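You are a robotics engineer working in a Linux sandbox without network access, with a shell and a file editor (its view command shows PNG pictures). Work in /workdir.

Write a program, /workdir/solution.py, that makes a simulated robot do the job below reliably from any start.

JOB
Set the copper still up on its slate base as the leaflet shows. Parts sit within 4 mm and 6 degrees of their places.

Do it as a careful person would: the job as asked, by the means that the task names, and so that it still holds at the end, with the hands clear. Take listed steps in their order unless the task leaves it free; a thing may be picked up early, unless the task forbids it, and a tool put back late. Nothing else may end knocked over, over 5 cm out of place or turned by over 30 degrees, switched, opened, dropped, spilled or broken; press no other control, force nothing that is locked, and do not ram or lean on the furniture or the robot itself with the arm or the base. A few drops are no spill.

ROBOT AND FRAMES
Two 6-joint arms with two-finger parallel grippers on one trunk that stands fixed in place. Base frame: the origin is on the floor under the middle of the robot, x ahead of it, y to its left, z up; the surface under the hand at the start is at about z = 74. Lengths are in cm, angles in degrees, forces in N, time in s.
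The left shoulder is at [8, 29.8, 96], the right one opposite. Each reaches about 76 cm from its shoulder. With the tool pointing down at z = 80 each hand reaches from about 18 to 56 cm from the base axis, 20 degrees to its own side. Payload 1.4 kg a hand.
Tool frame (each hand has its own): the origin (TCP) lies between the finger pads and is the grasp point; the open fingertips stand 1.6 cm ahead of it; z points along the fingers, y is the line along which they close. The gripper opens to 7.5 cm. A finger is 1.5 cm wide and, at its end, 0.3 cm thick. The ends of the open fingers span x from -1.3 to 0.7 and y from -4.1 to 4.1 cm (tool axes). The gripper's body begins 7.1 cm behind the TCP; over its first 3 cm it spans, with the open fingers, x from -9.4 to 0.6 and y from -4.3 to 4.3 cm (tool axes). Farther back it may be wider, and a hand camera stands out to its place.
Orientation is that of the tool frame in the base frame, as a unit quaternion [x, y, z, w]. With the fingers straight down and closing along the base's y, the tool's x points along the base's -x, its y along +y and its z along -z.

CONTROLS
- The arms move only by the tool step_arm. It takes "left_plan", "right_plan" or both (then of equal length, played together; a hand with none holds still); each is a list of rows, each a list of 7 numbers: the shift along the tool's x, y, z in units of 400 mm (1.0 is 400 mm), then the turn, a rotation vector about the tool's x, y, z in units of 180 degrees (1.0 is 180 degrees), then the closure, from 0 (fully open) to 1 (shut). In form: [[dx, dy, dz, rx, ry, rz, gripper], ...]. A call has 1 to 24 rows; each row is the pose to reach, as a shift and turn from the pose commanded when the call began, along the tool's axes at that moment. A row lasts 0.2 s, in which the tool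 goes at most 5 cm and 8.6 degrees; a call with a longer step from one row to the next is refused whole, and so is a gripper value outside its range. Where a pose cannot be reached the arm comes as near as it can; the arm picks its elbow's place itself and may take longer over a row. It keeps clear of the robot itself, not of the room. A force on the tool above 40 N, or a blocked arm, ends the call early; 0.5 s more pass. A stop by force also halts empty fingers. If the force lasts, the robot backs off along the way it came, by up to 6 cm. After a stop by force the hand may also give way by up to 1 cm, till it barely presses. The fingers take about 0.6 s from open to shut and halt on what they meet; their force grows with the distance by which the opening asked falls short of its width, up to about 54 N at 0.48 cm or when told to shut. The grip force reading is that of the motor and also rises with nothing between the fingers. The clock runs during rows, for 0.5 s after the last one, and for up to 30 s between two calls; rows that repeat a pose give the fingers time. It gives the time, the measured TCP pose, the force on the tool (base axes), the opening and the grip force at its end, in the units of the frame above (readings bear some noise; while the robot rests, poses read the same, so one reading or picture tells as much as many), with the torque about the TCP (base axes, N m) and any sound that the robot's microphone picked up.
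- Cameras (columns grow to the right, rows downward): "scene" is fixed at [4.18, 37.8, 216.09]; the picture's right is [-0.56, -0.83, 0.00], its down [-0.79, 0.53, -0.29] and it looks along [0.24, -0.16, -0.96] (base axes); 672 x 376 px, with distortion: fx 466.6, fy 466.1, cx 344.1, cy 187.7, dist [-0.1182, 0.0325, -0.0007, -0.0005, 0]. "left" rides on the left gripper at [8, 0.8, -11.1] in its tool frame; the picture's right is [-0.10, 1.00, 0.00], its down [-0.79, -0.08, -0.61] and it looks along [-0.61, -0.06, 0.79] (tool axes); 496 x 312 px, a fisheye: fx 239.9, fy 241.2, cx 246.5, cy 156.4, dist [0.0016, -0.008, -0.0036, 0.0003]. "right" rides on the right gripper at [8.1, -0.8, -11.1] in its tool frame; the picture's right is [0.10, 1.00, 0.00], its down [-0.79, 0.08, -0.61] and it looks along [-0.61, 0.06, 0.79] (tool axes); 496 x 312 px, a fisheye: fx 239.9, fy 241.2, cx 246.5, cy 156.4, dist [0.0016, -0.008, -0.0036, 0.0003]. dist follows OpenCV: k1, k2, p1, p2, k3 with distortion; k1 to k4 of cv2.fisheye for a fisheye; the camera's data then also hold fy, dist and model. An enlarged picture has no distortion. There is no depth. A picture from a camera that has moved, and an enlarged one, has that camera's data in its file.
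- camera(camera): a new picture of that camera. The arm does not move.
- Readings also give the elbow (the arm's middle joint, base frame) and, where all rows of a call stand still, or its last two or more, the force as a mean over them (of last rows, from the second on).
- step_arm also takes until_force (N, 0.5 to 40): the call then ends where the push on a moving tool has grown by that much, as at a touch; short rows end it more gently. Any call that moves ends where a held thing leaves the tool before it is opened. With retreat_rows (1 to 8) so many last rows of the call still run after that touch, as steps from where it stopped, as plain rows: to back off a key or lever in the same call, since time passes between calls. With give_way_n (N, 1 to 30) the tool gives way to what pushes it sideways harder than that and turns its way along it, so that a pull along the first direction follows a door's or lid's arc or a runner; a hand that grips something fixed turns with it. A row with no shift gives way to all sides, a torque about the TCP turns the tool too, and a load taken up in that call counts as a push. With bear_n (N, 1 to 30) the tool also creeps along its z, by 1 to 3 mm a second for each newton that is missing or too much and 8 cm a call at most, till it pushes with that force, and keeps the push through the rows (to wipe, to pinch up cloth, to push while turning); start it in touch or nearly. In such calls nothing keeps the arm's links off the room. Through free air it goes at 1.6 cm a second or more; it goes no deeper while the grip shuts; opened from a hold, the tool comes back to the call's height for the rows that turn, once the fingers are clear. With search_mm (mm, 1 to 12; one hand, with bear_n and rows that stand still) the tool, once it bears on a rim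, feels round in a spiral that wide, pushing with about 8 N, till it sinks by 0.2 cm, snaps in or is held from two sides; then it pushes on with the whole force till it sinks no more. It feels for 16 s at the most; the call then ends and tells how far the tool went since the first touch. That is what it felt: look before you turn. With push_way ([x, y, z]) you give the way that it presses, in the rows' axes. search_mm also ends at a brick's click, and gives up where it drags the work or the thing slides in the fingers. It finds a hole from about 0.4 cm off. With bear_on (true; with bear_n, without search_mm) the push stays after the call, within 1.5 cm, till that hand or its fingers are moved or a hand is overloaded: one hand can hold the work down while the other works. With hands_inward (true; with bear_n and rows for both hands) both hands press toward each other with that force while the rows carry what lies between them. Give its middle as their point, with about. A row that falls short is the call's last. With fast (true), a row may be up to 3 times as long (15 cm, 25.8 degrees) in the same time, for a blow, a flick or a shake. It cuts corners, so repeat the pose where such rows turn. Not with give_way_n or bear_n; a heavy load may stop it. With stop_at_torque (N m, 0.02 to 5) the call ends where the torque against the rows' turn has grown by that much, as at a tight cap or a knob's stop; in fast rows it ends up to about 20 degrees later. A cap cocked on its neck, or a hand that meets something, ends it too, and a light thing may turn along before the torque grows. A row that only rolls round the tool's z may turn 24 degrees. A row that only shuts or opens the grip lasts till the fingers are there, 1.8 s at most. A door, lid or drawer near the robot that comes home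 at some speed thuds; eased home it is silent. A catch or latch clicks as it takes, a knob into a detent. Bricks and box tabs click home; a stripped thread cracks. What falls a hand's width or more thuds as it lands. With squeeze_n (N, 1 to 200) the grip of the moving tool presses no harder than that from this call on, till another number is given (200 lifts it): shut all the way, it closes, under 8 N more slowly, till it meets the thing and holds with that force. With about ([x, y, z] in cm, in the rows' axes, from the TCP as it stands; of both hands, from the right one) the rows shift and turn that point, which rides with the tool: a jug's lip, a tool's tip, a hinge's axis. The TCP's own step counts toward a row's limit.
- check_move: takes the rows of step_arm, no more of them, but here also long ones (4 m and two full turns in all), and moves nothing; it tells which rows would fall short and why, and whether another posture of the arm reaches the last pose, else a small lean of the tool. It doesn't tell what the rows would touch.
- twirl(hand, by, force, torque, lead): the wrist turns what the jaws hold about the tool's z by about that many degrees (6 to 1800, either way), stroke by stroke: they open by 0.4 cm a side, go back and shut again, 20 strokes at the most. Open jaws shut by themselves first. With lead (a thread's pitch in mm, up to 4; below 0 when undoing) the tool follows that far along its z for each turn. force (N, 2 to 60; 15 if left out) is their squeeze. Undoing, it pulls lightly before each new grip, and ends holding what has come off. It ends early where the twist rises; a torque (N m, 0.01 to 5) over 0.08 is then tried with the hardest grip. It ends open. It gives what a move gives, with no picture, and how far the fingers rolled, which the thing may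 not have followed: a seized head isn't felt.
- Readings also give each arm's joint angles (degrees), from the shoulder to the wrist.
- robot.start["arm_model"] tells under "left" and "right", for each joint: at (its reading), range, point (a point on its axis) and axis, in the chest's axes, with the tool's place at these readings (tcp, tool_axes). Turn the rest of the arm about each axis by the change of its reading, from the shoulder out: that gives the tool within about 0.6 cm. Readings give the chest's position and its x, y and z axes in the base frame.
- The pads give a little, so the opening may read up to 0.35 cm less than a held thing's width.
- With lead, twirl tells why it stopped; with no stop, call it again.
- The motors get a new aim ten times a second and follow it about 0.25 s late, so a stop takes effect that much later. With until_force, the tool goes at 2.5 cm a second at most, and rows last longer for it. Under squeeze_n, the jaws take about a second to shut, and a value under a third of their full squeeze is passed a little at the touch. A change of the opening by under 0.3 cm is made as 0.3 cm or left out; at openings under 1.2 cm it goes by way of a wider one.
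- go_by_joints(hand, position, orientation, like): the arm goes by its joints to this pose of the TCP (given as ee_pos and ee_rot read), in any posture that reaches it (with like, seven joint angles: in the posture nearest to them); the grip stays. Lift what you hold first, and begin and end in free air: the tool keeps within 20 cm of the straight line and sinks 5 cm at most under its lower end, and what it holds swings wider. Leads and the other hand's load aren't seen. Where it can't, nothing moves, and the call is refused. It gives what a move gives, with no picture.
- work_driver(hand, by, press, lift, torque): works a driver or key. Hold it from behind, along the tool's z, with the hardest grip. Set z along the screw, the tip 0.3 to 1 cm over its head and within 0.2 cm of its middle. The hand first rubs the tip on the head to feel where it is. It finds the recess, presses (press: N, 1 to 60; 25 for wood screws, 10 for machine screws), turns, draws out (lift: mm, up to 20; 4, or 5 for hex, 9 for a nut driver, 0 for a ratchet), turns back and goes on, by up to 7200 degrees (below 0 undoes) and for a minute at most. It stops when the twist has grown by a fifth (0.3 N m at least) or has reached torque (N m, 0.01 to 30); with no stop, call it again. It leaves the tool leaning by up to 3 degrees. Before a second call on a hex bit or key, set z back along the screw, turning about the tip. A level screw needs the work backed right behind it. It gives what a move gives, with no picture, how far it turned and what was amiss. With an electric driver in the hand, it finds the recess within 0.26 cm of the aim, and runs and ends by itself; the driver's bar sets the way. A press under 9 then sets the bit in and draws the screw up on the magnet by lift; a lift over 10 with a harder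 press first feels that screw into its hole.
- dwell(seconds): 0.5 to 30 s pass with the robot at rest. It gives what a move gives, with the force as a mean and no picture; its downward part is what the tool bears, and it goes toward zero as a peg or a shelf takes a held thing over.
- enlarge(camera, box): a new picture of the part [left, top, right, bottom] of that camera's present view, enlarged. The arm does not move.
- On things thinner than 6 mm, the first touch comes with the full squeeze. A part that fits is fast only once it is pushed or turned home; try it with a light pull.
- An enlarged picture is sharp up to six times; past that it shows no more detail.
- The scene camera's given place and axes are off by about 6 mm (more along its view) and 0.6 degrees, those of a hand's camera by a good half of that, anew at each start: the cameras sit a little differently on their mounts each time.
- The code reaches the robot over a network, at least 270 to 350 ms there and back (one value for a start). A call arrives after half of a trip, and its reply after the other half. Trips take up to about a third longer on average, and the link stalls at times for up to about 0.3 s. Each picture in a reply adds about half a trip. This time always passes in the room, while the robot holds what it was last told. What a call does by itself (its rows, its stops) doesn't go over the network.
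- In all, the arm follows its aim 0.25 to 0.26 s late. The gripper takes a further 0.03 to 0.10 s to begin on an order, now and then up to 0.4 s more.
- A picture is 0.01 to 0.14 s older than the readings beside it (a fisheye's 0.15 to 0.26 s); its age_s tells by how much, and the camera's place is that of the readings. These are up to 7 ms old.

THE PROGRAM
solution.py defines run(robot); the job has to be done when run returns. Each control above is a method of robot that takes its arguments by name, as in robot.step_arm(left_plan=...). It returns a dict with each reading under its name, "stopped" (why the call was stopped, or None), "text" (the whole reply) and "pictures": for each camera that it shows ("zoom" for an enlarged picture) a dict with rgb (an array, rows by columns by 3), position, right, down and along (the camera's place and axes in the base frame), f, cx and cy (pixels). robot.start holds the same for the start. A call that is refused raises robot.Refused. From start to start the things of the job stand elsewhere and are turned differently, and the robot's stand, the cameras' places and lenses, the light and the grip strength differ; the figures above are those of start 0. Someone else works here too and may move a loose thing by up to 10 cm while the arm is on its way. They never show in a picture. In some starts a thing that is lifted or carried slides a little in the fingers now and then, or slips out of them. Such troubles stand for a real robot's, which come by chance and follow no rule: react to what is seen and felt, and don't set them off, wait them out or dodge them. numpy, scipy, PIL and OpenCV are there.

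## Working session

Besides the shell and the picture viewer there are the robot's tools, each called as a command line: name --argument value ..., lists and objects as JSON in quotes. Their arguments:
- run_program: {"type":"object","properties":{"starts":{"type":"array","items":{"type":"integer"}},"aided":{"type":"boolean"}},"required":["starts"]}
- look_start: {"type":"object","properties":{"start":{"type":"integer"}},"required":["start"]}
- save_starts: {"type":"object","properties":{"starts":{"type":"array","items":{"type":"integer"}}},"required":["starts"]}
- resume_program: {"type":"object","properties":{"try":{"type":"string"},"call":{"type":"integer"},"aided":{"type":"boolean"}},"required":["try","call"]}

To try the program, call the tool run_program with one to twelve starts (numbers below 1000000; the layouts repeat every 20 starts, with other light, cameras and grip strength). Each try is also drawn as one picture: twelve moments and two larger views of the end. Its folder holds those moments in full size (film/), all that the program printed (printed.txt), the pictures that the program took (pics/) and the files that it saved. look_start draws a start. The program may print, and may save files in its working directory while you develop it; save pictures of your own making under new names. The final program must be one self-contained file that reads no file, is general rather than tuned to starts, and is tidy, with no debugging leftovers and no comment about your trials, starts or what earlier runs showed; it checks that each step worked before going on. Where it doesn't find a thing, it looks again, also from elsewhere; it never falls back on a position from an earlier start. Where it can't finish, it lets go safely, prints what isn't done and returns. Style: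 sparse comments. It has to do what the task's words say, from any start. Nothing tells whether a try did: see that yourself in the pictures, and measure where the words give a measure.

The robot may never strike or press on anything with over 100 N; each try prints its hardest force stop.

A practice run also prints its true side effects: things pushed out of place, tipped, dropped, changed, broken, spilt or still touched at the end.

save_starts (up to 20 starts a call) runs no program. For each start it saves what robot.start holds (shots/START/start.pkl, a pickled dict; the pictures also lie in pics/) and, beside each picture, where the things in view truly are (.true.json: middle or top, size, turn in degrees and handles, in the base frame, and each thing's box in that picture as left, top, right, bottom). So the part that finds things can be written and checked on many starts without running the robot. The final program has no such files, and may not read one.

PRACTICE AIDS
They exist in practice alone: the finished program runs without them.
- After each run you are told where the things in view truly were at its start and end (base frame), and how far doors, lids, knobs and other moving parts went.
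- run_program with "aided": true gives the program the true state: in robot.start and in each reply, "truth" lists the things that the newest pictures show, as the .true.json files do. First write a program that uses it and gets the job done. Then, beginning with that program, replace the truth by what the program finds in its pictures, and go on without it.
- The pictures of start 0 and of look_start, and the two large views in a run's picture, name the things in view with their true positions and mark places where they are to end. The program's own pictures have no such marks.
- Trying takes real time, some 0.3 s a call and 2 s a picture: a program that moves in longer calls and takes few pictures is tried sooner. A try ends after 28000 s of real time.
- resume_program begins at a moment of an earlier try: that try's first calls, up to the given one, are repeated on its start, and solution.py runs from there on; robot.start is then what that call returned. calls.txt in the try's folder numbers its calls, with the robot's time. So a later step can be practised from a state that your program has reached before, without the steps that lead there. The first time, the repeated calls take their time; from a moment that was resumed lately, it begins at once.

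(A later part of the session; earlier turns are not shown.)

```bash
cd /workdir; cat src/d_parts.py src/e_belief.py
```

```text
from c_match import *  # dev


# ---------------------------------------------------------------- the kit
# Each part's origin is the middle of its foot.

def slab():
    return Hull(np.vstack([box((a - 13, 13 - a), (b - 6, 6 - b), (.15 + c, 1.8 - c)).corners for a, b, c in .13 * (1 - np.eye(3))]))


def ring(r, x):
    return Lathe(r, 1.8, 2.48, 1.8, 2.48, 2.35, 2.4, 2.5, r + .15, 2.5, r, 2.35, at=(x, 0, 0))


def tripod(h):
    return Shape(Lathe(2.72, 0, 2.96, 0, 2.96, .8, 2.59, .8, 2.59, .08),
                 Lathe(2.34, h - .9, 2.96, h - .9, 2.96, h, 2.49, h, 2.34, h - .15),
                 *[box((2.62, 2.92), (-.42, .42), (.8, h - .9), yaw) for yaw in (30, 150, 270)])


def knob(foot, z):
    return Lathe(0, foot, .25, foot, .25, z - 1.2, .54, z - 1.2, .65, z - 1.07, .65, z - .1, .54, z, 0, z)


def helix():
    t = np.linspace(0, 5, 91)
    r = 2.05 * np.minimum(1, np.minimum(t, 5 - t) / 0.34)
    return Tube(np.column_stack([r * np.cos(2 * np.pi * t), r * np.sin(2 * np.pi * t), 1.93 + 1.03 * t]), 0.29)


def hole(r, x):
    return Lathe(r, 1.9, r + .1, 1.9, r + .1, 1.91, r, 2, at=(x, 0, 0))


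def board():
    """The leaflet in strips, so that its slope counts as an obstacle, and the dark panel printed on it."""
    lean = shift([0, -9.65, 0]) @ turn(0, rad(-28))
    strips = [box((-21, 21), (0, .02), z) for z in ((.2, 9.5), (9.5, 18.3), (18.3, 30))] + [box((4.5, 19.3), (-.02, 0), (1.35, 8.1))]
    return Shape(*[Hull(apply(lean, s.corners)) for s in strips])


NECK = np.array([[-5.8, 0, 5.68], [-2.5, 0, 6.29], [2.85, 0, 5.53], [5.9, 0, 3.93], [6.5, 0, 2.9], [6.5, 0, 1.5]])

SHAPES = {
    "base": Shape(slab(), ring(1.88, -6.5), ring(1.68, 6.5)),
    "leaflet": board(),
    "rest": Shape(box((-8.49, 8.49), (-2.2, 2.2), (0, 1.38)), box((-7.89, -5.11), (-1.39, 1.39), (1.38, 4.7))),
    "block": Shape(box((-9.5, 9.5), (-2.8, 2.8), (0, 2)), hole(.56, -7), hole(.37, 0), hole(.32, 7.5)),
    "burner": Shape(Lathe(0, 0, 1.65, 0, 1.77, .12, 1.77, 1.96, 1.57, 2.16, .49, 2.53, .49, 3.03, .32, 3.03, .32, 3.5, 0, 3.6)),
    "bottle": Shape(Lathe(0, 0, 1.52, 0, 1.58, .06, 1.58, 3.47, 1.38, 4.07, .84, 4.45, .84, 5.44, .67, 5.44, .54, 5.27,
                          .54, 4.19, 0, 4.19)),
    "funnel": Shape(Lathe(.29, 0, .37, 0, .47, .12, .47, 1.07, .89, 1.07, .89, 1.38, 1.79, 2.45, 1.79, 3.27, 1.68, 3.27,
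                          1.68, 2.47, .29, .87)),
    "low tripod": tripod(5.4),
    "tall tripod": tripod(9.8),
    "pot": Shape(Lathe(0, 0, 2.14, 0, 2.18, .69, 3.1, .69, 3.87, 1.42, 4.21, 2.48, 4.21, 2.95, 3.87, 4.06, 2.8, 5.18,
                       2.8, 6.37, 2.84, 6.37, 2.84, 6.57, 2.62, 6.57, 2.62, 5.18, 2.22, 5.18, 2.22, .98, 0, .98)),
    "bucket": Shape(Lathe(0, 0, 2.16, 0, 2.2, .67, 2.78, .67, 2.78, 6.76, 2.83, 6.76, 2.83, 6.98, 2.62, 6.98, 2.62, .84, 0, .84)),
    "steam plate": Shape(Lathe(0, 0, 2.44, 0, 2.44, .25, 0, .25), knob(.25, 2.7)),
    "coil": Shape(Lathe(0, 0, .15, 0, .29, .25, .29, 1.61, 1.19, 1.61, 1.19, 1.78, 0, 1.78), helix(),
                  Lathe(0, 7, .29, 7, .84, 7.8, .84, 9.8, .71, 9.8, .56, 9.6, .56, 8.6, 0, 8.6)),
    "column": Shape(Lathe(2.22, 0, 2.37, 0, 2.55, .78, 2.79, .78, 2.79, 5.57, 2.83, 5.57, 2.83, 5.79, 2.62, 5.79,
                          2.62, 2.58, 2.22, 2.58)),
    "basket": Shape(Lathe(0, 0, 2.32, 0, 2.44, .19, 2.44, 2.19, 2.33, 2.19, 2.33, 1.88, 0, 1.88), knob(1.89, 4.52)),
    "dome": Shape(Lathe(0, 0, 2.38, 0, 2.6, .8, 2.86, .8, 2.95, 1.64, 2.95, 2.14, 2.61, 3.07, 1.82, 3.87, 1.14, 4.33,
                        .85, 4.63, .85, 5.8, .72, 5.8, .55, 5.54, .55, 4.5, 0, 4.5)),
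    "pipe": Shape(Lathe(0, 3.3, .48, 3.3, .48, 4.3, .85, 4.3, .85, 4.8, .74, 4.8, .74, 7.2, .43, 7.2, .29, 7.08, .29, 6, 0, 6,
                        at=(-6.5, 0, 0)), Tube(NECK, 0.58),
                  Lathe(0, 0, .48, 0, .48, 1, .84, 1, .84, 1.5, 0, 1.5, at=(6.5, 0, 0))),
    "thermometer": Shape(Lathe(0, 0, .12, 0, .24, .19, .24, 1.39, 1.48, 1.39, 1.6, 1.5, 1.6, 2.59, 1.43, 2.7, 0, 2.7)),
}

# Mean and spread of log(red / green), log(blue / green) and log(green), taken against the table's.
MATERIALS = {
    "table": (0, 0, -.05, .025, .035, .3),
    "slate": (-.07, .17, -.87, .05, .07, .25),
    "wood": (.18, -.2, -.3, .045, .06, .3),
    "copper": (.55, -.38, -.85, .2, .15, .5),
    "brass": (.2, -.63, -.45, .07, .17, .35),
    "blue": (-.2, .67, -.87, .15, .22, .4),
    "iron": (-.01, .04, -1.05, .04, .06, .28),
    "steel": (-.04, .13, -.33, .04, .06, .25),
    "white": (-.035, .125, .12, .035, .045, .22),
    "lavender": (.01, .35, -.85, .07, .15, .3),
}
MADE_OF = {
    "base": "slate iron", "leaflet": "white steel", "rest": "wood", "block": "wood", "burner": "brass", "bottle": "blue",
    "funnel": "steel slate", "low tripod": "iron slate", "tall tripod": "iron slate", "pot": "copper", "bucket": "copper",
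    "steam plate": "copper brass", "coil": "copper brass", "column": "copper", "basket": "lavender steel iron brass",
    "dome": "copper", "pipe": "copper brass", "thermometer": "white steel",
}

# The turns (degrees) to try for things that don't look the same all round.
YAWS = {"base": range(0, 180, 10), "leaflet": range(-125, -54, 7), "rest": range(0, 360, 12), "block": range(0, 180, 12),
        "pipe": range(0, 360, 10), "low tripod": range(0, 120, 12), "tall tripod": range(0, 120, 12), "coil": range(0, 360, 60)}

# Spots that are lighter than those opposite: the base's labels, and the wood across from the block's wide hole.
MARKS = {"base": [[x + d, y, 1.8] for x in (-6.5, 6.5) for d in np.linspace(-2, 2, 21) for y in (-4, -4.4, -4.8)],
         "block": [[6.8 + x, y, 2] for x in (-.2, 0, .2) for y in (-.25, 0, .25)]}

# In the leaflet's order: what a part sits on, where on that, how far it sinks in from the first touch,
# and how far above its seat it is free to move sideways.
STEPS = {
    "burner": ("base", (-6.5, 0, 1.8), 0.7, 0.7),
    "bottle": ("base", (6.5, 0, 1.8), 0.7, 0.7),
    "funnel": ("bottle", (0, 0, 4.37), 1.1, 1.1),
    "low tripod": ("base", (-6.5, 0, 1.8), 0.7, 3.6),
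    "tall tripod": ("base", (6.5, 0, 1.8), 0.7, 7.8),
    "pot": ("low tripod", (0, 0, 4.7), 0.7, 0.7),
    "bucket": ("tall tripod", (0, 0, 9.1), 0.7, 0.7),
    "steam plate": ("pot", (0, 0, 5.18), 1.4, 1.4),
    "coil": ("bucket", (0, 0, -0.85), 1.7, 7.9),
    "column": ("pot", (0, 0, 5.8), 0.8, 2.1),
    "basket": ("column", (0, 0, 2.58), 3.2, 3.2),
    "dome": ("column", (0, 0, 5.0), 0.8, 1.3),
    "pipe": ("dome", (0, 0, 4.8), 1.0, 1.0),
    "thermometer": ("pipe", (-6.5, 0, 5.8), 1.4, 1.4),
}

STEMS = {"funnel": 1.07, "coil": 1.61, "thermometer": 1.39}

# Heights at which a part can be pinched, each with its width there and a reluctance.
GRIPS = {
    "burner": [(2.1, 3.55, 0)],
    "bottle": [(2.9, 3.2, 0), (5.5, 1.7, 1)],
    "funnel": [(3.0, 3.6, 0)],
    "low tripod": [(5.1, 5.9, 0)],
    "tall tripod": [(9.5, 5.9, 0)],
    "pot": [(6.3, 5.7, 0)],
    "bucket": [(6.0, 5.6, 0)],
    "steam plate": [(2.3, 1.3, 0)],
    "coil": [(9.1, 1.7, 0)],
    "column": [(4.8, 5.6, 0)],
    "basket": [(4.2, 1.3, 0)],
    "dome": [(5.7, 1.7, 0), (2.1, 5.9, 2)],
    "pipe": [(6.3, 1.5, 1)],
    "thermometer": [(2.35, 3.2, 0), (2.8, 3.2, 1)],
}

# Heights and widths at which a fallen part can be pinched to shift it or turn it over.
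HOLDS = {
    "burner": [(1.0, 3.55)],
    "bottle": [(0.6, 3.2), (2.6, 3.2), (5.1, 1.7)],
    "funnel": [(0.4, 0.95), (1.2, 1.8), (2.9, 3.6)],
    "low tripod": [(0.4, 5.9), (5.0, 5.9)],
    "tall tripod": [(0.4, 5.9), (9.4, 5.9)],
    "pot": [(0.05, 4.3), (6.1, 5.7)],
    "bucket": [(1.1, 5.6), (3.6, 5.6), (6.3, 5.6)],
    "steam plate": [(0.1, 4.9), (2.1, 1.3)],
    "coil": [(2.9, 4.7), (6.0, 4.7), (9.0, 1.7)],
    "column": [(1.2, 5.6), (3.2, 5.6), (5.2, 5.6)],
    "basket": [(1.1, 4.9), (3.9, 1.3)],
    "dome": [(1.6, 5.9), (5.4, 1.7)],
    "pipe": [(0.45, 0.95), (1.25, 1.7)],
    "thermometer": [(2.1, 3.2)],
}


# ---------------------------------------------------------------- the hand, in the tool's axes

OPEN = 7.5
PAD = np.array([-0.15, 0.0, 0.8])
FINGER_EDGE = np.array([[.63, 1.5, -3], [.6, .76, -1.15], [.61, .26, 1.56], [.53, 0, 1.6], [-.53, 0, 1.52], [-1.71, 0, .21], [-3.45, 0, -2.5]])
FINGERTIPS = Shape(*[Tube((FINGER_EDGE + [0, OPEN / 2, 0]) * [1, side, 1], 0.0) for side in (1, -1)])


@lru_cache(maxsize=None)
def hand(width, grow=0.0):
    """Two hulls for each finger, then the body and the motor."""
    def blade(way, *rows):
        return Hull([[x + grow * np.sign(x), way * (width / 2 + y), z + grow]
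                     for z, back, thick in rows for x in (back, .62) for y in (-grow, thick + grow)])
    kink = (-1.15, -2.6, .76)
    fingers = [blade(way, kink, *rows) for way in (1, -1)
               for rows in ([(1.58, -.53, .27), (.21, -1.71, .52)], [(-4.5, -4.8, 2.1), (-6.4, -4.8, 2.3)])]
    half = max(width / 2 + 2.4, 4.4)
    return Shape(*fingers, box((-9.4, .8), (-half, half), (-10, -6)), box((-7.4, -1.4), (-3, 3), (-19, -10)))


@lru_cache(maxsize=None)
def hand_hulls(side, width):
    lens = apply(shift([8.75, 0.8 * side, -12.05]) @ turn(1, rad(-37.6)), box(*[(-1.15, 1.15)] * 3).corners)
    return [*hand(width).solids, Hull([*lens, [-1, .5, -12], [-1, -.5, -12], [-1, 0, -13]])]


@lru_cache(maxsize=None)
def hand_points(side, width):
    hulls = hand_hulls(side, width)
    return np.vstack([thinned(np.vstack([s.skin(1.5) for s in hulls[:4]]), 0.5), thinned(np.vstack([s.skin(2.5) for s in hulls[4:]]), 1)])
from d_parts import *  # dev


# ---------------------------------------------------------------- what is known, and how well
# One Kalman filter holds the errors of both arms and the poses of all things.

def carry(origin, to):
    """Turns a twist about one point into the same motion about another."""
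    x, y, z = to - origin
    M = np.eye(6)
    M[3:, :3] = [[0, z, -y], [-z, 0, x], [y, -x, 0]]
    return M


def both(T):
    return np.kron(np.eye(2), T[:3, :3])


def doubt(tilt, yaw, level, height):
    return np.array([rad(tilt), rad(tilt), rad(yaw), level, level, height])


class Belief:
    def __init__(self):
        self.P, self.members = np.zeros((0, 0)), []

    def add(self, member, sigma):
        self.members.append(member)
        self.P = np.pad(self.P, (0, len(sigma))) + np.diag(np.r_[np.zeros(len(self.P)), sigma] ** 2)
        return np.arange(len(self.P) - len(sigma), len(self.P))

    def loosen(self, slots, sigma, keep=1.0):
        self.P[slots] *= keep
        self.P[:, slots] *= keep
        self.P[slots, slots] += np.square(sigma)

    def derive(self, slots, J):
        self.P[slots] = J @ self.P
        self.P[:, slots] = self.P @ J.T

    def tie(self, thing, support, T, sigma):
        """Takes it as known that a thing lies at T in its support's axes."""
        self.correct(lambda: relative(support.frame(), thing.frame()), Match(T, H=np.diag(sigma ** -2.0), b=np.zeros(6)), 0)

    def rows(self, slots, J):
        full = np.zeros((6, len(self.P)))
        full[:, slots] = J
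        return full

    def correct(self, predict, match, floor):
        """predict() gives a pose and its derivative by the state; match is the evidence on that pose."""
        total = np.zeros(len(self.P))
        for _ in range(2):
            T, J = predict()
            PJ = self.P @ J.T
            gain = PJ @ np.linalg.inv(np.eye(6) + match.H @ (J @ PJ + floor))
            step = gain @ (match.b + match.H @ (gap(T, match.T) + J @ total)) - total
            total += step
            for member in self.members:
                member.absorb(step[member.slots])
        self.P -= gain @ match.H @ PJ.T
        self.P = (self.P + self.P.T) / 2


class Thing:
    """Its pose T is in the room's axes, or in the tool's while an arm holds it."""

    def __init__(self, belief, name, shape):
        self.belief, self.name, self.shape = belief, name, shape
        self.T, self.holder, self.known = np.eye(4), None, False
        self.slots = belief.add(self, np.zeros(6))

    def absorb(self, twist):
        self.T = nudge(self.T, twist)

    def put(self, T, sigma):
        self.T, self.holder, self.known = T, None, True
        self.belief.loosen(self.slots, sigma, keep=0)

    def loosen(self, sigma):
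        self.belief.loosen(self.slots, sigma)

    def pass_to(self, arm):
        """From now on it goes with this arm, or with the room if there is none."""
        self.T, J = relative(arm.frame(arm.tool), self.frame()) if arm else self.frame()
        self.belief.derive(self.slots, J)
        (arm or self.holder).load, self.holder = arm and self, arm

    @property
    def world(self):
        return self.holder.tool() @ self.T if self.holder else self.T

    @property
    def middle(self):
        return apply(self.world, self.shape.middle)

    def frame(self):
        if not self.holder:
            return self.T, self.belief.rows(self.slots, np.eye(6))
        tool, J = self.holder.frame(self.holder.tool)
        T = tool @ self.T
        return T, carry(tool[:3, 3], T[:3, 3]) @ J + self.belief.rows(self.slots, both(tool))


def relative(frame, other):
    """The other frame seen from the first, with its derivative by the state."""
    (A, JA), (B, JB) = frame, other
    return inv(A) @ B, both(A).T @ (JB - carry(A[:3, 3], B[:3, 3]) @ JA)


# ---------------------------------------------------------------- arms

PLAY = rad([0.2, 0.2, 0.2, 0.2, 0.25, 0.25])
ERRORS = np.r_[PLAY, rad([1.5, 3, 3, 3, 3, 3]),     # play and zero offset of each joint
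               rad([1, 1, 1]), 0.5, 0.5, 0.5,       # the hand's twist in the arm's plane
               0.6, 0.6, 0.6, rad([1, 1]),          # the shoulder's place, sag with reach
               rad([0.4, 0.4, 0.4]), 0.25, 0.25, 0.7]  # the camera on its mount
SHAKE = rad([0.4, 0.0, -0.85, 1.0, 0.75, 0.7])


class Stopped(Exception):
    """A step could not be carried through."""


def camera_pose(shot):
    return pose(Rotation.from_matrix(np.transpose([shot["right"], shot["down"], shot["along"]])).as_matrix(), shot["position"])


class Arm:
    def __init__(self, robot, belief, name):
        self.robot, self.belief, self.name, self.side = robot, belief, name, SIDE[name]
        self.e = np.zeros(len(ERRORS))
        self.slots = belief.add(self, ERRORS)
        self.q = np.zeros(6)
        self.read(robot.start)
        self.command, self.droop, self.trust = self.reading, np.zeros(6), 0
        self.closure, self.squeeze, self.load, self.span = 0.0, 25.0, None, 0.0
        self.aligned = self.onlooking = False
        self.lens = robot.start["pictures"][name]
        self.mount = inv(self.reading) @ camera_pose(self.lens)

    def read(self, reply):
        self.reading = pose(Rotation.from_quat(reply[self.name + "_ee_rot"]).as_matrix(), reply[self.name + "_ee_pos"])
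        before, self.q = self.q, ik(self.side, self.reading)[0]
        self.width = float(np.clip(reply[self.name + "_width"], 0, OPEN))
        keep = 0.95 * np.exp(-np.abs(self.q - before).max() / rad(15))
        self.belief.loosen(self.slots[:6], PLAY * np.sqrt(1 - keep ** 2), keep)
        self.e[:6] *= keep

    def absorb(self, change):
        self.e = self.e + change

    def offsets(self, q, e):
        sag = np.stack([np.sin(q[..., 1]) - 0.5, np.sin(q[..., 1] + q[..., 2]) - 0.8], -1) * e[..., 21:23]
        return e[..., :6] + e[..., 6:12] + sag @ np.eye(6)[1:3]

    def twist(self, q, e):
        R = turn(2, q[..., 0])[..., :3, :3]
        return np.concatenate([(R @ e[..., 12:15, None])[..., 0], (R @ e[..., 15:18, None])[..., 0] + e[..., 18:21]], -1)

    def tool(self, q=None, e=None):
        """Where the tool truly is at these joint readings."""
        q, e = self.q if q is None else q, self.e if e is None else e
        return nudge(fk(self.side, q + self.offsets(q, e)), self.twist(q, e))

    def camera(self, q=None, e=None):
        return self.tool(q, e) @ self.mount @ nudge(np.eye(4), (self.e if e is None else e)[..., 23:])

    def frame(self, of):
        T = of()
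        return T, self.belief.rows(self.slots, gap(T, of(e=self.e + 1e-4 * np.eye(len(self.e)))).T / 1e-4)

    def solve(self, T):
        """The joint readings at which the tool is truly at T, and the room (degrees) left to the nearest limit."""
        q = ik(self.side, T)[0]
        q, stretch = ik(self.side, nudge(T, -self.twist(q - self.offsets(q, self.e), self.e)))
        q = q - self.offsets(q - self.offsets(q, self.e), self.e)
        room = np.degrees(np.minimum(q - Q_LO - rad([0, 0, 12, 0, 0, 0]), Q_HI - q).min(-1))
        return q, np.minimum(room, (stretch - 0.25) * 8)

    def play(self, Q, **options):
        """Sends the arm through these joint readings, one to a row."""
        poses = fk(self.side, np.asarray(Q) + self.droop)
        for chunk in np.array_split(poses, -(-len(poses) // 24)):
            step = gap(np.eye(4), inv(self.command) @ chunk)
            rows = np.column_stack([step[:, 3:] / 40, step[:, :3] / np.pi, np.full(len(step), self.closure)])
            reply = self.robot.step_arm(**{self.name + "_plan": rows.tolist()}, squeeze_n=self.squeeze, **options)
            self.read(reply)
            self.command = chunk[-1]
            if reply["stopped"]:
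                self.command, self.droop = self.reading, np.zeros(6)
                raise Stopped(reply["stopped"])

    @property
    def aimed(self):
        return ik(self.side, self.command)[0] - self.droop

    def rows_to(self, start, goal, pace):
        steps = np.abs(gap(*(fk(self.side, np.linspace(start, goal, 21))[k:k + 20] for k in (0, 1))))
        n = int(30 * max(norm(steps[:, 3:], axis=1).max() / 4.6, norm(steps[:, :3], axis=1).max() / rad(8)) / pace) + 1
        t = np.arange(1, n + 1) / n
        return start + np.outer(t - 0.5 * np.sin(2 * np.pi * t) / (2 * np.pi), goal - start)

    def eased(self, Q, start=0):
        """The rows from start on, with the shoulder led by its friction and a fading shake of the other joints."""
        Q = np.vstack([Q, np.tile(Q[-1], (6, 1))])
        k = np.arange(len(Q))
        way = Q[-1, 1] - (Q[start - 1, 1] if start else self.q[1])
        reach = norm(fk(self.side, Q[-1])[:2, 3] - [6, 30 * self.side])
        Q[start:-1, 1] += np.tanh(way / rad(0.1)) * rad(0.35 + 0.009 * reach)
        return Q + np.outer((k >= start) * (-1) ** k * np.minimum(1, k[::-1] / 5), SHAKE)

    def follow(self, path, settle=False):
        path = [self.aimed, *path]
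        Q = np.vstack([self.rows_to(a, b, 0.7 if self.load else 1) for a, b in zip(path, path[1:])])
        self.trust, self.onlooking = 0, False
        self.play(self.eased(np.vstack([Q, Q[-1:]]), len(Q)) if settle else np.vstack([Q, Q[-1:]]))

    def glide(self, goal, speed=0.5):
        """Moves the tool along a straight line and lets it settle there."""
        start = self.tool(self.aimed)
        twist = gap(start, goal)
        n = int(max(norm(twist[3:]) / speed, norm(twist[:3]) / rad(3))) + 1
        Q, room = self.solve(nudge(start, np.outer(np.arange(1, n + 1) / n, twist)))
        if room[-1] < -1.5:
            raise Stopped("out of reach")
        self.play(self.eased(Q))

    def learn(self):
        """Notes how far the arm, hanging free, has come to rest off its aim."""
        self.trust = min(self.trust + 1, 3)
        self.droop = self.droop + (self.aimed - self.q).clip(-rad(0.8), rad(0.8)) / (self.trust + 0.5)

    def grip(self, width, squeeze=25.0):
        self.closure, self.squeeze = float(np.clip(1 - width / OPEN, 0, 1)), squeeze
        self.play([self.aimed] * 2)

    def enlarge(self, points):
        """A picture of the part of the camera's view that holds these points."""
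        X = apply(inv(self.camera()), points)
        u = unit(X[:, :2]) * np.arctan2(norm(X[:, :2], axis=1), X[:, 2])[:, None] * self.lens["f"]
        u = u + [self.lens["cx"], self.lens["cy"]]
        size = np.array(self.lens["rgb"].shape[1::-1])
        low = np.clip(u.min(0), 0, size - 60)
        high = np.clip(u.max(0), low + 60, size)
        shot = self.robot.enlarge(camera=self.name, box=[int(v) for v in (*low, *high)])["pictures"]["zoom"]
        self.q = ik(self.side, camera_pose(shot) @ inv(self.mount))[0]
        return Picture(shot)
```

```bash
cd /workdir; cat src/f_room.py src/g_see.py
```

```text
from e_belief import *  # dev


# ---------------------------------------------------------------- keeping clear

CELL, CORNER, CELLS = 0.5, np.array([0.0, -90.0]), (220, 360)
MARGINS = ((0.5, 0.3), (1.2, 0.8), (2.5, 2.5))
HIT = 100.0
HIGH = rad([0, -10, 85, 70, 0, 0])
BALL = np.array([[0, 0, -1], [.8, 0, -.6], [-.8, 0, -.6], [0, .8, -.6], [0, -.8, -.6]])


def cell(points):
    i = ((points[..., :2] - CORNER) / CELL + 0.5).astype(int)
    return i[..., 0].clip(0, CELLS[0] - 1), i[..., 1].clip(0, CELLS[1] - 1)


def cover(grid, cloud, value):
    corners = cv2.convexHull(((cloud[:, 1::-1] - CORNER[::-1]) / CELL * 16).astype(np.int32))
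    return cv2.fillConvexPoly(grid, corners, float(value), cv2.LINE_8, 4)


def disc(radius):
    return cv2.getStructuringElement(cv2.MORPH_ELLIPSE, (2 * round(radius / CELL) + 1,) * 2)


def forearm(arm, q):
    joints = links(arm.side, q + arm.offsets(q, arm.e))[0]
    return np.stack([joints[1] + t * (joints[2] - joints[1]) for t in np.linspace(0, 1, 6)] + [joints[3]], -2)


class Room:
    """How high things stand over each spot of the table, widened by three margins, and where the other arm is."""

    def __init__(self, ground, clouds, other_arm):
        self.other_arm, tops = other_arm, np.zeros(CELLS, np.float32)
        for cloud in sorted(clouds, key=lambda c: c[:, 2].max()):
            cover(tops, cloud, cloud[:, 2].max())
        self.tops = np.maximum(tops, ground)
        self.maps = [cv2.dilate(self.tops, disc(aside)) + above for aside, above in MARGINS]

    def crowding(self, points):
        """0 where a set of points is well clear, a little where it is near, HIT or more where it touches."""
        i, j = cell(points)
        depth = [(m[i, j] - points[..., 2]).max(-1).clip(0) for m in self.maps]
        return (depth[0] > 0) * (HIT + depth[0]) + 3 * depth[1].clip(0, 1) + 0.4 * depth[2].clip(0, 2.5)

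    def grazing(self, points):
        """The crowding of fingertips that may go right up to things."""
        depth = (self.tops[cell(points)] - points[..., 2]).max(-1)
        return HIT * (depth > -0.05) + self.crowding(points).clip(None, 7)

    def arm_crowding(self, arm, q, points):
        held = apply(arm.tool(q), points)
        x, y, z = np.moveaxis(held, -1, 0)
        robot = np.minimum(np.maximum(x - 17, z - 97), np.hypot(x - 6, y - 30 * arm.side) - 11).min(-1)
        underside = (forearm(arm, q)[..., None, :] + 4.5 * BALL).reshape(q.shape[:-1] + (-1, 3))
        points = np.concatenate([held, underside], -2)
        for centre in self.other_arm:
            robot = np.minimum(robot, norm(points[..., ::3, :] - centre, axis=-1).min(-1) - 7)
        return self.crowding(points) + HIT * (robot < 0) + 0.5 * (2 - robot).clip(0)

    def route(self, arm, goal, points, rng):
        """Joint waypoints from where the arm is to the goal; detours lead upward."""
        start = arm.aimed
        ends = self.arm_crowding(arm, np.array([start, goal]), points)

        def cost(path):
            total = 0.0
            for k, (a, b) in enumerate(zip(path, path[1:])):
                length = np.abs(b - a) @ [45, 35, 30, 15, 12, 6]
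                t = np.linspace(0, 1, int(length / 1.5) + 3)[1:-1]
                crowd = self.arm_crowding(arm, a + np.outer(t, b - a), points)
                if k == 0 and ends[0] >= HIT:
                    crowd[(t * length < 5) & (crowd <= ends[0] + 0.3)] = 5
                total += crowd.sum() + 0.06 * length + 0.3
            return total

        def raised(q, toward_high):
            up, bend, pitch = rng.uniform([0, -.4, -.15], [.7, .7, .3]) * rng.uniform(0.15, 1)
            if toward_high:
                q = q + rng.uniform(0.2, 1) * (HIGH - q) * [0, 1, 1, 1, 1, 0]
                up, bend, pitch = rng.normal(0, 0.05, 3)
            return (q + [rng.normal(0, 0.05), -up, bend, up - bend - pitch, 0, 0]).clip(Q_LO + rad(16), Q_HI - rad(2))

        best = [start, goal]
        least = cost(best)
        enough = 0.06 * np.abs(goal - start) @ [45, 35, 30, 15, 12, 6] + 2 + 1.5 * ends.clip(0, 5).sum()
        for k in range(150):
            if least < enough or (k >= 40 and least < HIT):
                break
            path = [start, *[raised(start + t * (goal - start), k % 4 == 3) for t in
                             ([rng.uniform()] if k % 3 == 0 else [rng.uniform(0, .25), rng.uniform(.75, 1)])], goal]
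            least, best = min((least, best), (cost(path), path), key=lambda c: c[0])
        if least >= HIT:
            raise Stopped("no clear way")
        return best[1:]
from f_room import *  # dev


SLIDE = np.array([rad(1), rad(6), rad(1), 0.3, 0.03, 0.3])
BULK = [[0, 0, -2], [8, 0, -11], [-4, 0, -9], [-4, 0, -18]]


def ball(centre, radius):
    return centre + radius * unit([[x, y, z] for x in (-1, 0, 1) for y in (-1, 0, 1) for z in (-1, 0, 1)])


def way_out(tool):
    """Upward as far as that leaves the pads in their planes, and backward where these lie flat."""
    y, z = tool[..., :3, 1], tool[..., :3, 2]
    return unit(UP - y * y[..., 2:] - 6 * z * y[..., 2:] ** 4)


class Bench:
    """The arms, the things on the table, and looking at them."""

    def __init__(self, robot):
        self.belief, self.rng = Belief(), np.random.default_rng(0)
        self.arms = [Arm(robot, self.belief, name) for name in SIDE]
        self.things = {name: Thing(self.belief, name, shape) for name, shape in SHAPES.items()}
        self.seated, self.ignored = set(), []
        self.sites, self.hints, self.looked, self.tried, self.footing = {}, [], [], [], []

    def other(self, arm):
        return self.arms[arm is self.arms[0]]

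    def room(self, arm=None, without=()):
        clouds = [apply(t.world, s.corners) for t in self.things.values()
                  if t.known and t.holder is not (arm or self) and t not in (*without, *self.ignored) for s in t.shape.solids]
        other = self.other(arm)
        return Room(TABLE + (0 if all(self.things[name].known for name in STEPS) else 10.5), clouds,
                    np.vstack([apply(other.tool(), BULK), forearm(other, other.q)]) if arm else [])

    def body(self, arm):
        points = hand_points(arm.side, round(arm.width * 2) / 2)
        return np.vstack([points, apply(arm.load.T, arm.load.shape.corners[::3])]) if arm.load else points

    def travel(self, arm, q, settle=False):
        arm.follow(self.room(arm).route(arm, q, self.body(arm), self.rng), settle)

    def park(self, arm):
        q = arm.solve(shift([27, 50 * arm.side, 105]) @ aim(0.8 * arm.side, 0.35))[0]
        if np.abs(q - arm.q).max() > rad(10):
            self.travel(arm, q)

    def make_room(self, arm):
        """Gets the other arm out of this one's way."""
        try:
            self.park(self.other(arm))
        except Stopped:
            self.park(arm)
            self.park(self.other(arm))

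    def withdraw(self, arm):
        """Raises the hand till it is clear of everything, drawing it back where it can't go straight up."""
        room = self.room(arm)
        for k in range(9):
            if room.arm_crowding(arm, arm.aimed, self.body(arm)) < HIT:
                return
            tool = arm.tool(arm.aimed)
            goals = shift(2.5 * unit((way_out(tool) if k < 2 else UP) - np.outer([0, 0.5, 1.5, 9], tool[:3, 2]))) @ tool
            try:
                arm.glide(goals[np.argmax(arm.solve(goals)[1].clip(None, 0))])
            except Stopped:
                continue

    def vantage(self, arm, target, distance, elevation, across=np.zeros(3)):
        """The joints for a pose from which the camera sees the target past the fingers."""
        n = 700
        azimuth = np.arctan2(target[1] - 30 * arm.side, target[0] - 6)
        heading = azimuth + rad(self.rng.uniform(-95, 95, n))
        steep, off = np.clip(elevation + self.rng.normal(0, 10, n), 2, 88), self.rng.uniform(8, 22, n)
        far = distance * np.exp(self.rng.normal(0.05, 0.2, n))
        T = aim(heading, rad(52.4 + off - steep))
        sight = np.column_stack([np.cos(heading), np.sin(heading), 0 * heading]) * np.cos(rad(steep))[:, None] - np.outer(np.sin(rad(steep)), UP)
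        T[:, :3, 3] = target - far[:, None] * sight - T[:, :3, :3] @ arm.mount[:3, 3]
        q, room = arm.solve(T)
        cost = np.abs(steep - elevation) / 8 + 6 * np.abs(np.log(far / distance)) + np.abs(q - arm.q).max(1)
        cost += 5 * (sight @ across) ** 2
        for point, before in self.looked:
            cost += 1.5 * (norm(point - target) < 8) * (norm(T[:, :3, 3] - before, axis=1) < 0.45 * distance)
        apart = norm(apply(T, BULK)[:, :, None] - apply(self.other(arm).tool(), BULK), axis=3).min((1, 2))
        ok = np.flatnonzero((room > 3) & (apart > 15))
        ok = ok[np.argsort(cost[ok])[:80]]
        if not len(ok):
            raise Stopped("no place to look from")
        room = self.room(arm)
        line = target - np.linspace(5.5, far[ok], 20).T[..., None] * sight[ok, None]
        cost = cost[ok] + 2 * room.arm_crowding(arm, q[ok], self.body(arm)) + 3 * (room.tops[cell(line)] > line[..., 2]).any(1)
        best = ok[cost.argmin()]
        self.looked = self.looked[-5:] + [(target, T[best, :3, 3])]
        return q[best]

    def blockers(self, arm, but=None):
        back = inv(arm.camera())
        found = [(t.shape, back @ t.world) for t in self.things.values() if t.known and t is not but]
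        return found + [(hand(round(a.width, 1), 0.1), back @ a.tool()) for a in self.arms]

    def fit(self, arm, picture, thing, extra=None):
        """The thing's best match near where it is believed to be."""
        T, J = relative(arm.frame(arm.camera), thing.frame())
        cov = J @ self.belief.P @ J.T + self.floor(thing.shape, T)
        if extra is not None:
            R = both(inv(arm.camera()) @ (thing.holder.tool() if thing.holder else np.eye(4)))
            cov = cov + R @ np.diag(np.square(extra)) @ R.T
        return picture.fit(thing.shape, T, cov, self.blockers(arm, thing))

    @staticmethod
    def floor(shape, T):
        """The errors of a match that more edge points don't remove."""
        middle = apply(T, shape.middle)
        M = carry(middle, T[:3, 3])
        cov = np.diag([rad(0.3)] * 3 + [0.015] * 3) ** 2
        cov[3:, 3:] += np.outer(middle, middle) * (0.001 + 0.008 / shape.radius) ** 2
        return M @ cov @ M.T

    def accept(self, arm, thing, match):
        self.belief.correct(lambda: relative(arm.frame(arm.camera), thing.frame()), match, self.floor(thing.shape, match.T))

    def gauge(self, arm):
        """Finds where the camera sits on the hand from the look of the open fingers."""
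        def predict():
            return relative(arm.frame(arm.camera), arm.frame(arm.tool))
        picture = arm.enlarge(apply(arm.tool(), [[0, y, z] for y in (-5.5, 5.5) for z in (-4, 3)]))
        T, cov = predict()[0], np.diag([0.005] * 3 + [0.3] * 3) ** 2
        match = max((picture.fit(FINGERTIPS, nudge(T, [0, 0, 0, 0, 0, d]), cov) for d in np.arange(-2, 2.1, 0.5)), key=lambda m: m.score)
        note("gauge", arm.name, match.score)  # dev
        if match.score > 0.7:
            self.belief.correct(predict, match, self.floor(FINGERTIPS, T))
        return match.score > 0.7

    def see(self, arm, picture, thing, keen=True):
        """Matches a thing where it is believed to be, or, if keen, somewhat off. None if it is hardly in view."""
        match = self.fit(arm, picture, thing)
        if match.count < 120:
            return None
        first = match.score  # dev
        steady = thing.name in self.seated
        if keen and match.score < (0.38 if steady else 0.62):
            extra = 2 * SLIDE if thing.holder else doubt(3, 6, 0.7, 0.4)
            wide = self.fit(arm, picture, thing, extra)
            if wide.score > max(match.score + 0.08, 0.6 if steady else 0.5):
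                match = wide
                thing.loosen(extra)
        note("see", thing.name, first, match.score, match.count)  # dev
        if match.score > (0.38 if keen else 0.5):
            self.accept(arm, thing, match)
        return match.score > 0.38

    def relock(self, arm):
        """Searches for the pose of a part that has shifted far in the fingers."""
        part, before, tries = arm.load, arm.load.T, []
        picture = arm.enlarge(ball(part.middle, part.shape.radius + 4))
        for twist in self.rng.normal(0, [.15, .4, .15, .7, .05, .7], (50, 6)):
            part.T = nudge(shift(PAD), twist) @ shift(-PAD) @ before
            match = self.fit(arm, picture, part, SLIDE)
            tries.append((match.score * (match.count > 120), part.T))
        score, T = max(tries, key=lambda t: t[0])
        note("relock", part.name, score)  # dev
        part.T = T if score > 0.45 else before
        part.loosen(SLIDE)
        self.regard(arm, picture, [part], part.middle)

    def regard(self, arm, picture, main, focus, within=16):
        """Matches the main things and those around the focus, the nearest first. Tells which are seen."""
        def distance(thing):
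            return norm(apply(thing.world, thing.shape.skin) - focus, axis=1).min()
        around = [t for t in self.things.values() if t.known and t.name != "leaflet" and (t in main or distance(t) < within)]
        around.sort(key=lambda t: (not t.holder, t.name == "base", distance(t)))
        seen = {thing: self.see(arm, picture, thing, thing in main and thing.name != "base") for thing in around}
        note("looked", self, arm)  # dev
        return seen
```

```bash
cd /workdir; cat src/h_find.py
```

```text
from g_see import *  # dev


# ---------------------------------------------------------------- finding things
# Colour proposes poses on the table; the outline decides among them.

UNSEEN = 0.25
AREA = np.array([[x, y, TABLE + 2] for x in range(24, 80, 4) for y in range(-56, 64, 4)], float)


@lru_cache(maxsize=None)
def stances(name):
    """The tilts (degrees) at which a part lies still on a level top, each with the greatest from which it surely falls back."""
    if name == "pipe":
        return {90: 90, 270: 270}
    shape = SHAPES[name]
    height = -apply(turn(0, rad(np.arange(0, 200, 2))), shape.corners - shape.skin.mean(0))[..., 2].min(1)
    return {2 * k: 2 * k + max(2 * np.argmin(np.diff(height[k:]) > 0) - 14, 0) for k in range(91 if name in STEPS else 0)
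            if height[k] == height[max(k - 7, 0):k + 8].min() and (k or name not in STEMS)}


def laid(name, turns):
    """Poses with these turns that touch a level top, the middle over the origin."""
    shape, poses = SHAPES[name], turns.reshape(-1, 4, 4).copy()
    poses[:, :3, 3] = -apply(poses, shape.middle[None])[:, 0]
    poses[:, 2, 3] -= apply(poses, shape.corners)[..., 2].min(1)
    return poses


@lru_cache(maxsize=None)
def resting(name, tilt):
    """The poses to try for a thing at this tilt."""
    yaws = turn(2, rad(YAWS.get(name, [0])))
    if tilt % 180:
        return laid(name, turn(2, rad(np.arange(0, 360, 15)))[:, None] @ turn(0, rad(tilt)) @ (yaws[:1] if name == "pipe" else yaws[::2]))
    return shift(0.4 * (name == "pipe") * UP) @ laid(name, yaws @ turn(0, rad(tilt)))


@lru_cache(maxsize=None)
def probes(name):
    """Some points on a thing, followed by as many around it."""
    shape, rng = SHAPES[name], np.random.default_rng(0)
    points = rng.choice(shape.skin, 70, replace=False) - shape.middle
    inward = 1 if name in STEPS else rng.uniform(0.6, 0.97, (70, 1))
    return shape.middle + np.vstack([points * inward, points * (1 + min(0.6, 5 / shape.radius))])


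class Colours:
    """How likely each pixel is of each material that no known thing accounts for."""

    def __init__(self, picture, camera, known):
        self.picture, self.camera = picture, camera
        tone = np.log(cv2.pyrDown(picture.rgb) + 6) @ np.float32([[1, 0, 0], [-1, -1, 1], [0, 1, 0]])
        x, y, _ = self.on_level(2 * np.argwhere(tone[..., 0] < np.inf)[::7, ::-1], TABLE).T
        near = tone.reshape(-1, 3)[::7][np.argsort(np.maximum(np.abs(x - 45) / 21, np.abs(y) / 55).clip(1), kind="stable")
                                        [:max(800, ((np.abs(x - 45) < 21) & (np.abs(y) < 55)).sum())]]
        tone -= np.median(near[near[:, 2] > np.percentile(near[:, 2], 80) - 0.6], 0)
        table = np.float32(list(MATERIALS.values()))[:, None, None]
        odds = (1 + (((tone - table[..., :3]) / table[..., 3:]) ** 2).sum(-1) / 6) ** -4.5 / table[..., 3:].prod(-1)
        odds[0] *= 4
        self.maps = dict(zip(MATERIALS, odds / odds.sum(0)))
        for materials, shape, T in known:
            covered = self.silhouette(shape, T, 0.25)
            for m in materials:
                self.maps[m][covered] = np.nan

    def on_level(self, pixels, height):
        rays = np.column_stack([(pixels - self.picture.centre) / self.picture.f, np.ones(len(pixels))]) @ self.camera[:3, :3].T
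        return self.camera[:3, 3] + rays * ((height - self.camera[2, 3]) / np.minimum(rays[:, 2], -0.01))[..., None]

    def silhouette(self, shape, T, grow):
        mask = np.zeros(self.maps["table"].shape, np.uint8)
        for solid in shape.solids:
            X = apply(T, solid.corners)
            if X[:, 2].max() > 1:
                cv2.fillConvexPoly(mask, cv2.convexHull((self.picture.project(X[X[:, 2] > 1]) / 2 + 0.5).astype(np.int32)), 1)
        return cv2.distanceTransform(1 - mask, cv2.DIST_L2, 3) <= grow * self.picture.scale(shape, T) / 2

    def of(self, name):
        return np.nan_to_num(sum(self.maps[m] for m in MADE_OF[name].split()), nan=UNSEEN)

    def agreement(self, name, poses, share):
        """How much of a thing's colour lies on it and how much around it, at each of these poses."""
        u = self.picture.project(apply(inv(self.camera) @ poses, probes(name))) / 2
        return (sample(share - UNSEEN, u) + UNSEEN).reshape(len(poses), 2, -1).mean(2).T

    def spill(self, shape, T, share):
        """How much of a thing's colour lies just outside its outline."""
        rim = self.silhouette(shape, T, 0.7) & ~self.silhouette(shape, T, 0.2)
        return share[rim].sum() / max(rim.sum(), 1)

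    def proposals(self, name, tilt, level, count):
        shape, share = SHAPES[name], cv2.GaussianBlur(self.of(name), (0, 0), 1.0)
        size = self.picture.f / 80 * shape.radius
        step = int(np.clip(size / 10, 2, 8))
        density = cv2.GaussianBlur((share - UNSEEN).clip(0), (0, 0), min(size / 3, 15))[::step, ::step]
        order = np.argsort(-density.ravel())[:min((density > 0.08).sum(), 900)]
        if not len(order):
            return []
        pixels = 2 * step * np.column_stack(np.unravel_index(order, density.shape))[:, ::-1]
        rests = resting(name, tilt)
        heights = apply(rests, shape.middle[None])[:, 0, 2]
        found = []
        for rest, height in zip(rests, heights):
            floor = level(self.on_level(pixels, TABLE + height))
            poses = shift(self.on_level(pixels, floor + height) - height * UP) @ rest
            on, around = self.agreement(name, poses, share)
            merit = np.where((np.abs(poses[:, 0, 3] - 55) < 40) & (np.abs(poses[:, 1, 3]) < 70), on - 0.7 * around, -1)
            for _ in range(3):
                k = merit.argmax()
                found.append((merit[k], poses[k]))
                merit[norm(poses[:, :3, 3] - poses[k, :3, 3], axis=1) < 0.6 * shape.radius] = -1
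        found.sort(key=lambda f: -f[0])
        return [T for merit, T in found[:count] if merit > max(0.14, 0.5 * found[0][0])]


class Sighting:
    def __init__(self, thing, guess, tilt, match, merit, shown, middle):
        self.thing, self.guess, self.tilt, self.match = thing, guess, tilt, match
        self.merit, self.shown, self.middle = merit, shown, middle

    def overlaps(self, other):
        apart = norm((self.middle - other.middle)[:2])
        sizes = self.thing.shape.radius, other.thing.shape.radius
        return apart < 1.2 * min(sizes) and max(sizes) < 1.6 * min(sizes) + 2 and {self.thing.name, other.thing.name} != {"pipe", "rest"}


def upright(thing):
    return angle(thing.world[:3, 2], UP) < 15


def freedom(thing, tilt):
    return doubt(8, 10, 0.7, 0.3) if tilt % 180 else doubt(0.3, 12 if thing.name in YAWS else 0.1, 0.5 + 0.06 * thing.shape.radius, 0.05)


class Finder(Bench):
    def __init__(self, robot):
        super().__init__(robot)
        self.tilts = {name: {0, min(stances(name))} if name in STEMS else {0} for name in SHAPES}

    def level(self, points):
        """The height of what lies under some points: the table or the base."""
        base = self.things["base"]
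        return TABLE + 1.8 * base.known * (np.abs(apply(inv(base.world), points)[:, :2]) < [13, 6]).all(1)

    def colours(self, arm, picture):
        back = inv(arm.camera())
        known = [(MADE_OF[t.name].split(), t.shape, back @ t.world) for t in self.things.values() if t.known]
        hands = [(MATERIALS, hand(round(a.width, 1), 0.1), back @ a.tool()) for a in self.arms]
        return Colours(picture, arm.camera(), known + hands)

    def shown(self, arm, picture, thing, T):
        return picture.shows(apply(T, probes(thing.name)[:70]), self.blockers(arm, thing)).mean()

    def sightings(self, arm, picture, colours, thing, tilt):
        name, blockers, share = thing.name, self.blockers(arm, thing), colours.of(thing.name)
        camera = arm.frame(arm.camera)
        R = both(inv(camera[0]))
        for guess in colours.proposals(name, tilt, self.level, 12 if tilt % 180 else 7 if name in YAWS else 3):
            T, J = relative(camera, (guess, 0 * camera[1]))
            if self.shown(arm, picture, thing, T) < (0.4 if name == "leaflet" else 0.65):
                continue
            cov = J @ self.belief.P @ J.T + R @ np.diag(freedom(thing, tilt) ** 2) @ R.T
            match = picture.fit(thing.shape, T, cov, blockers, 1)
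            if match.score < 0.3:
                continue
            if name in MARKS:
                spots = [apply(match.T @ turn(2, a), MARKS[name]) for a in (0, np.pi)]
                clear = picture.shows(spots[0], blockers) & picture.shows(spots[1], blockers)
                if clear.mean() < 0.45:
                    continue
                half = turn(2, np.pi * np.argmax([sample(picture.rgb, picture.project(X[clear])).mean() for X in spots]))
                guess, match = guess @ half, Match(match.T @ half)
            match = max(match, picture.fit(thing.shape, match.T, 0.2 * cov, blockers, 1), key=lambda m: m.score)
            T = camera[0] @ match.T
            merit = match.score + 0.4 * colours.agreement(name, T[None], share)[0, 0] - colours.spill(thing.shape, match.T, share)
            if match.score > 0.4 and merit > 0.45:
                yield Sighting(thing, guess, tilt, match, merit, self.shown(arm, picture, thing, match.T), apply(T, thing.shape.middle))

    def identify(self, arm, picture, things, close):
        """Takes note of those things that the picture clearly shows at a new place, and of spots that need a closer look."""
        colours = self.colours(arm, picture)
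        found = [s for thing in things for tilt in ([0] if thing.known else self.tilts[thing.name])
                 for s in self.sightings(arm, picture, colours, thing, tilt)]
        found.sort(key=lambda s: -s.merit)
        while found:
            best, thing = found[0], found[0].thing
            rival = max([s.merit for s in found if s.thing is not thing and s.overlaps(best)], default=0)
            found = [s for s in found if s.thing is not thing and not s.overlaps(best)]
            note("sighted", thing.name, str(best.tilt), best.merit, rival, best.shown, close, best.middle)  # dev
            if thing.name in STEPS:
                clear = best.merit > 0.74 and best.merit > rival + 0.12 and best.shown > 0.9 and not thing.known
                clear &= best.tilt == 0 and 180 not in self.tilts[thing.name]
                sure = clear or (close and best.merit > (0.7 if thing.known else 0.56) and best.shown > 0.8)
            else:
                sure = best.merit > (0.7 - 0.25 * best.shown if thing.name == "leaflet" else 0.7)
            if sure:
                if thing.known:
                    self.hints.append(thing.middle)
                thing.put(best.guess, freedom(thing, best.tilt) * [1, 1, 5, 8, 8, 1] * (1 + 9 * (thing.name == "leaflet")))
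                self.accept(arm, thing, best.match)
            elif not close and best.merit > 0.55 and not thing.known:
                self.hints.append(best.middle)

    def loose(self, thing):
        return thing.name in STEPS and thing.name not in self.seated and not thing.holder

    def scan(self, arm, target, distance, elevation, radius):
        """Looks at a spot and takes note of what is there. Tells which points of the table it has seen."""
        self.make_room(arm)
        self.travel(arm, self.vantage(arm, target, distance, elevation))
        picture, base = arm.enlarge(ball(target, radius)), self.things["base"]
        if not base.known:
            self.identify(arm, picture, [base], False)
            arm.aligned = base.known
        elif not arm.aligned:
            arm.aligned = self.see(arm, picture, base)
        if not arm.aligned:
            return 0
        for thing, seen in self.regard(arm, picture, [], target, radius + 5).items():
            if seen is False and self.loose(thing) and self.shown(arm, picture, thing, inv(arm.camera()) @ thing.world) > 0.9:
                thing.known = False
        self.identify(arm, picture, [t for t in self.things.values() if self.loose(t) or not t.known], distance < 30)
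        note("looked", self, arm)  # dev
        around = apply(inv(arm.camera()), (AREA[:, None] + [[3, 3, 0], [3, -3, 0], [-3, 3, 0], [-3, -3, 0], [0, 0, 5]]).reshape(-1, 3))
        return picture.shows(around, self.blockers(arm)[-2:]).reshape(len(AREA), -1).all(1)

    def explore(self, wanted, near=None):
        """Looks over the table, first near a given point, till the wanted things are found."""
        base, leaflet = self.things["base"], self.things["leaflet"]
        interest = np.ones(len(AREA)) if near is None else 0.01 + np.exp(-(norm(AREA - near, axis=1) / 11) ** 2)
        covers = norm(AREA[:, None] - AREA, axis=2) < 14
        arm, looks = self.arms[0], 0
        while looks < 60 and any(not t.known and (t.name in STEPS or t is base or looks < 25) for t in wanted):
            looks += 1
            for name in {t.name for t in wanted if not t.known} & set(STEPS):
                if near is not None or looks > 15:
                    leaning = range(20, 350 if name == "pipe" else 170, 25) if looks > 8 and looks % 3 else []
                    self.tilts[name] = {0, *stances(name), *leaning}
            self.hints = [p for p in self.hints if not any(
                t.known and norm((t.middle - p)[:2]) < 3 for t in self.things.values() if t.name in STEPS)]
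            worth = (covers @ interest) * np.where(AREA[:, 1] * arm.side > -12, 1, 0.3)
            view = AREA[worth.argmax()], 44, 55, 20
            mine = [k for k, p in enumerate(self.hints) if p[1] * arm.side > -12]
            if self.hints and leaflet.known | (looks > 8) and (mine or near is not None or looks > 10):
                view = self.hints.pop((mine + [0])[0]), 24, 38, 10
            if view[0][1] * arm.side < -12 or (arm.load and not self.other(arm).load):
                arm = self.other(arm)
            if not base.known or not arm.aligned:
                view = base.middle if base.known else np.array([56, 3, TABLE]) + (looks > 1) * self.rng.normal(0, [8, 14, 0]), 50, 55, 25
            elif not leaflet.known and looks % 6 == 2:
                view = np.array([78, 26 * arm.side, TABLE + 10]) + self.rng.normal(0, [0, 5, 0]), 55, 28, 34
            try:
                interest *= 1 - 0.9 * self.scan(arm, *view)
            except Stopped:
                self.withdraw(arm)
            interest[norm(AREA - view[0], axis=1) < 6] *= 0.5
        self.hints = []
        self.footing += [apply(t.world, t.shape.corners) for t in wanted if t.known and upright(t)]
        self.orient_rest()

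    def orient_rest(self):
        """The pipe hides the rest's post, and tells at which end it is."""
        rest, pipe = self.things["rest"], self.things["pipe"]
        twist = gap(rest.T @ turn(2, np.pi), pipe.world)
        if rest.known and pipe.known and norm(twist[:3]) < 0.3 and norm(twist[3:]) < 2:
            note("flipped")  # dev
            rest.T = rest.T @ turn(2, np.pi)
            rest.loosen(doubt(0.1, 1, 0.2, 0.02))
```

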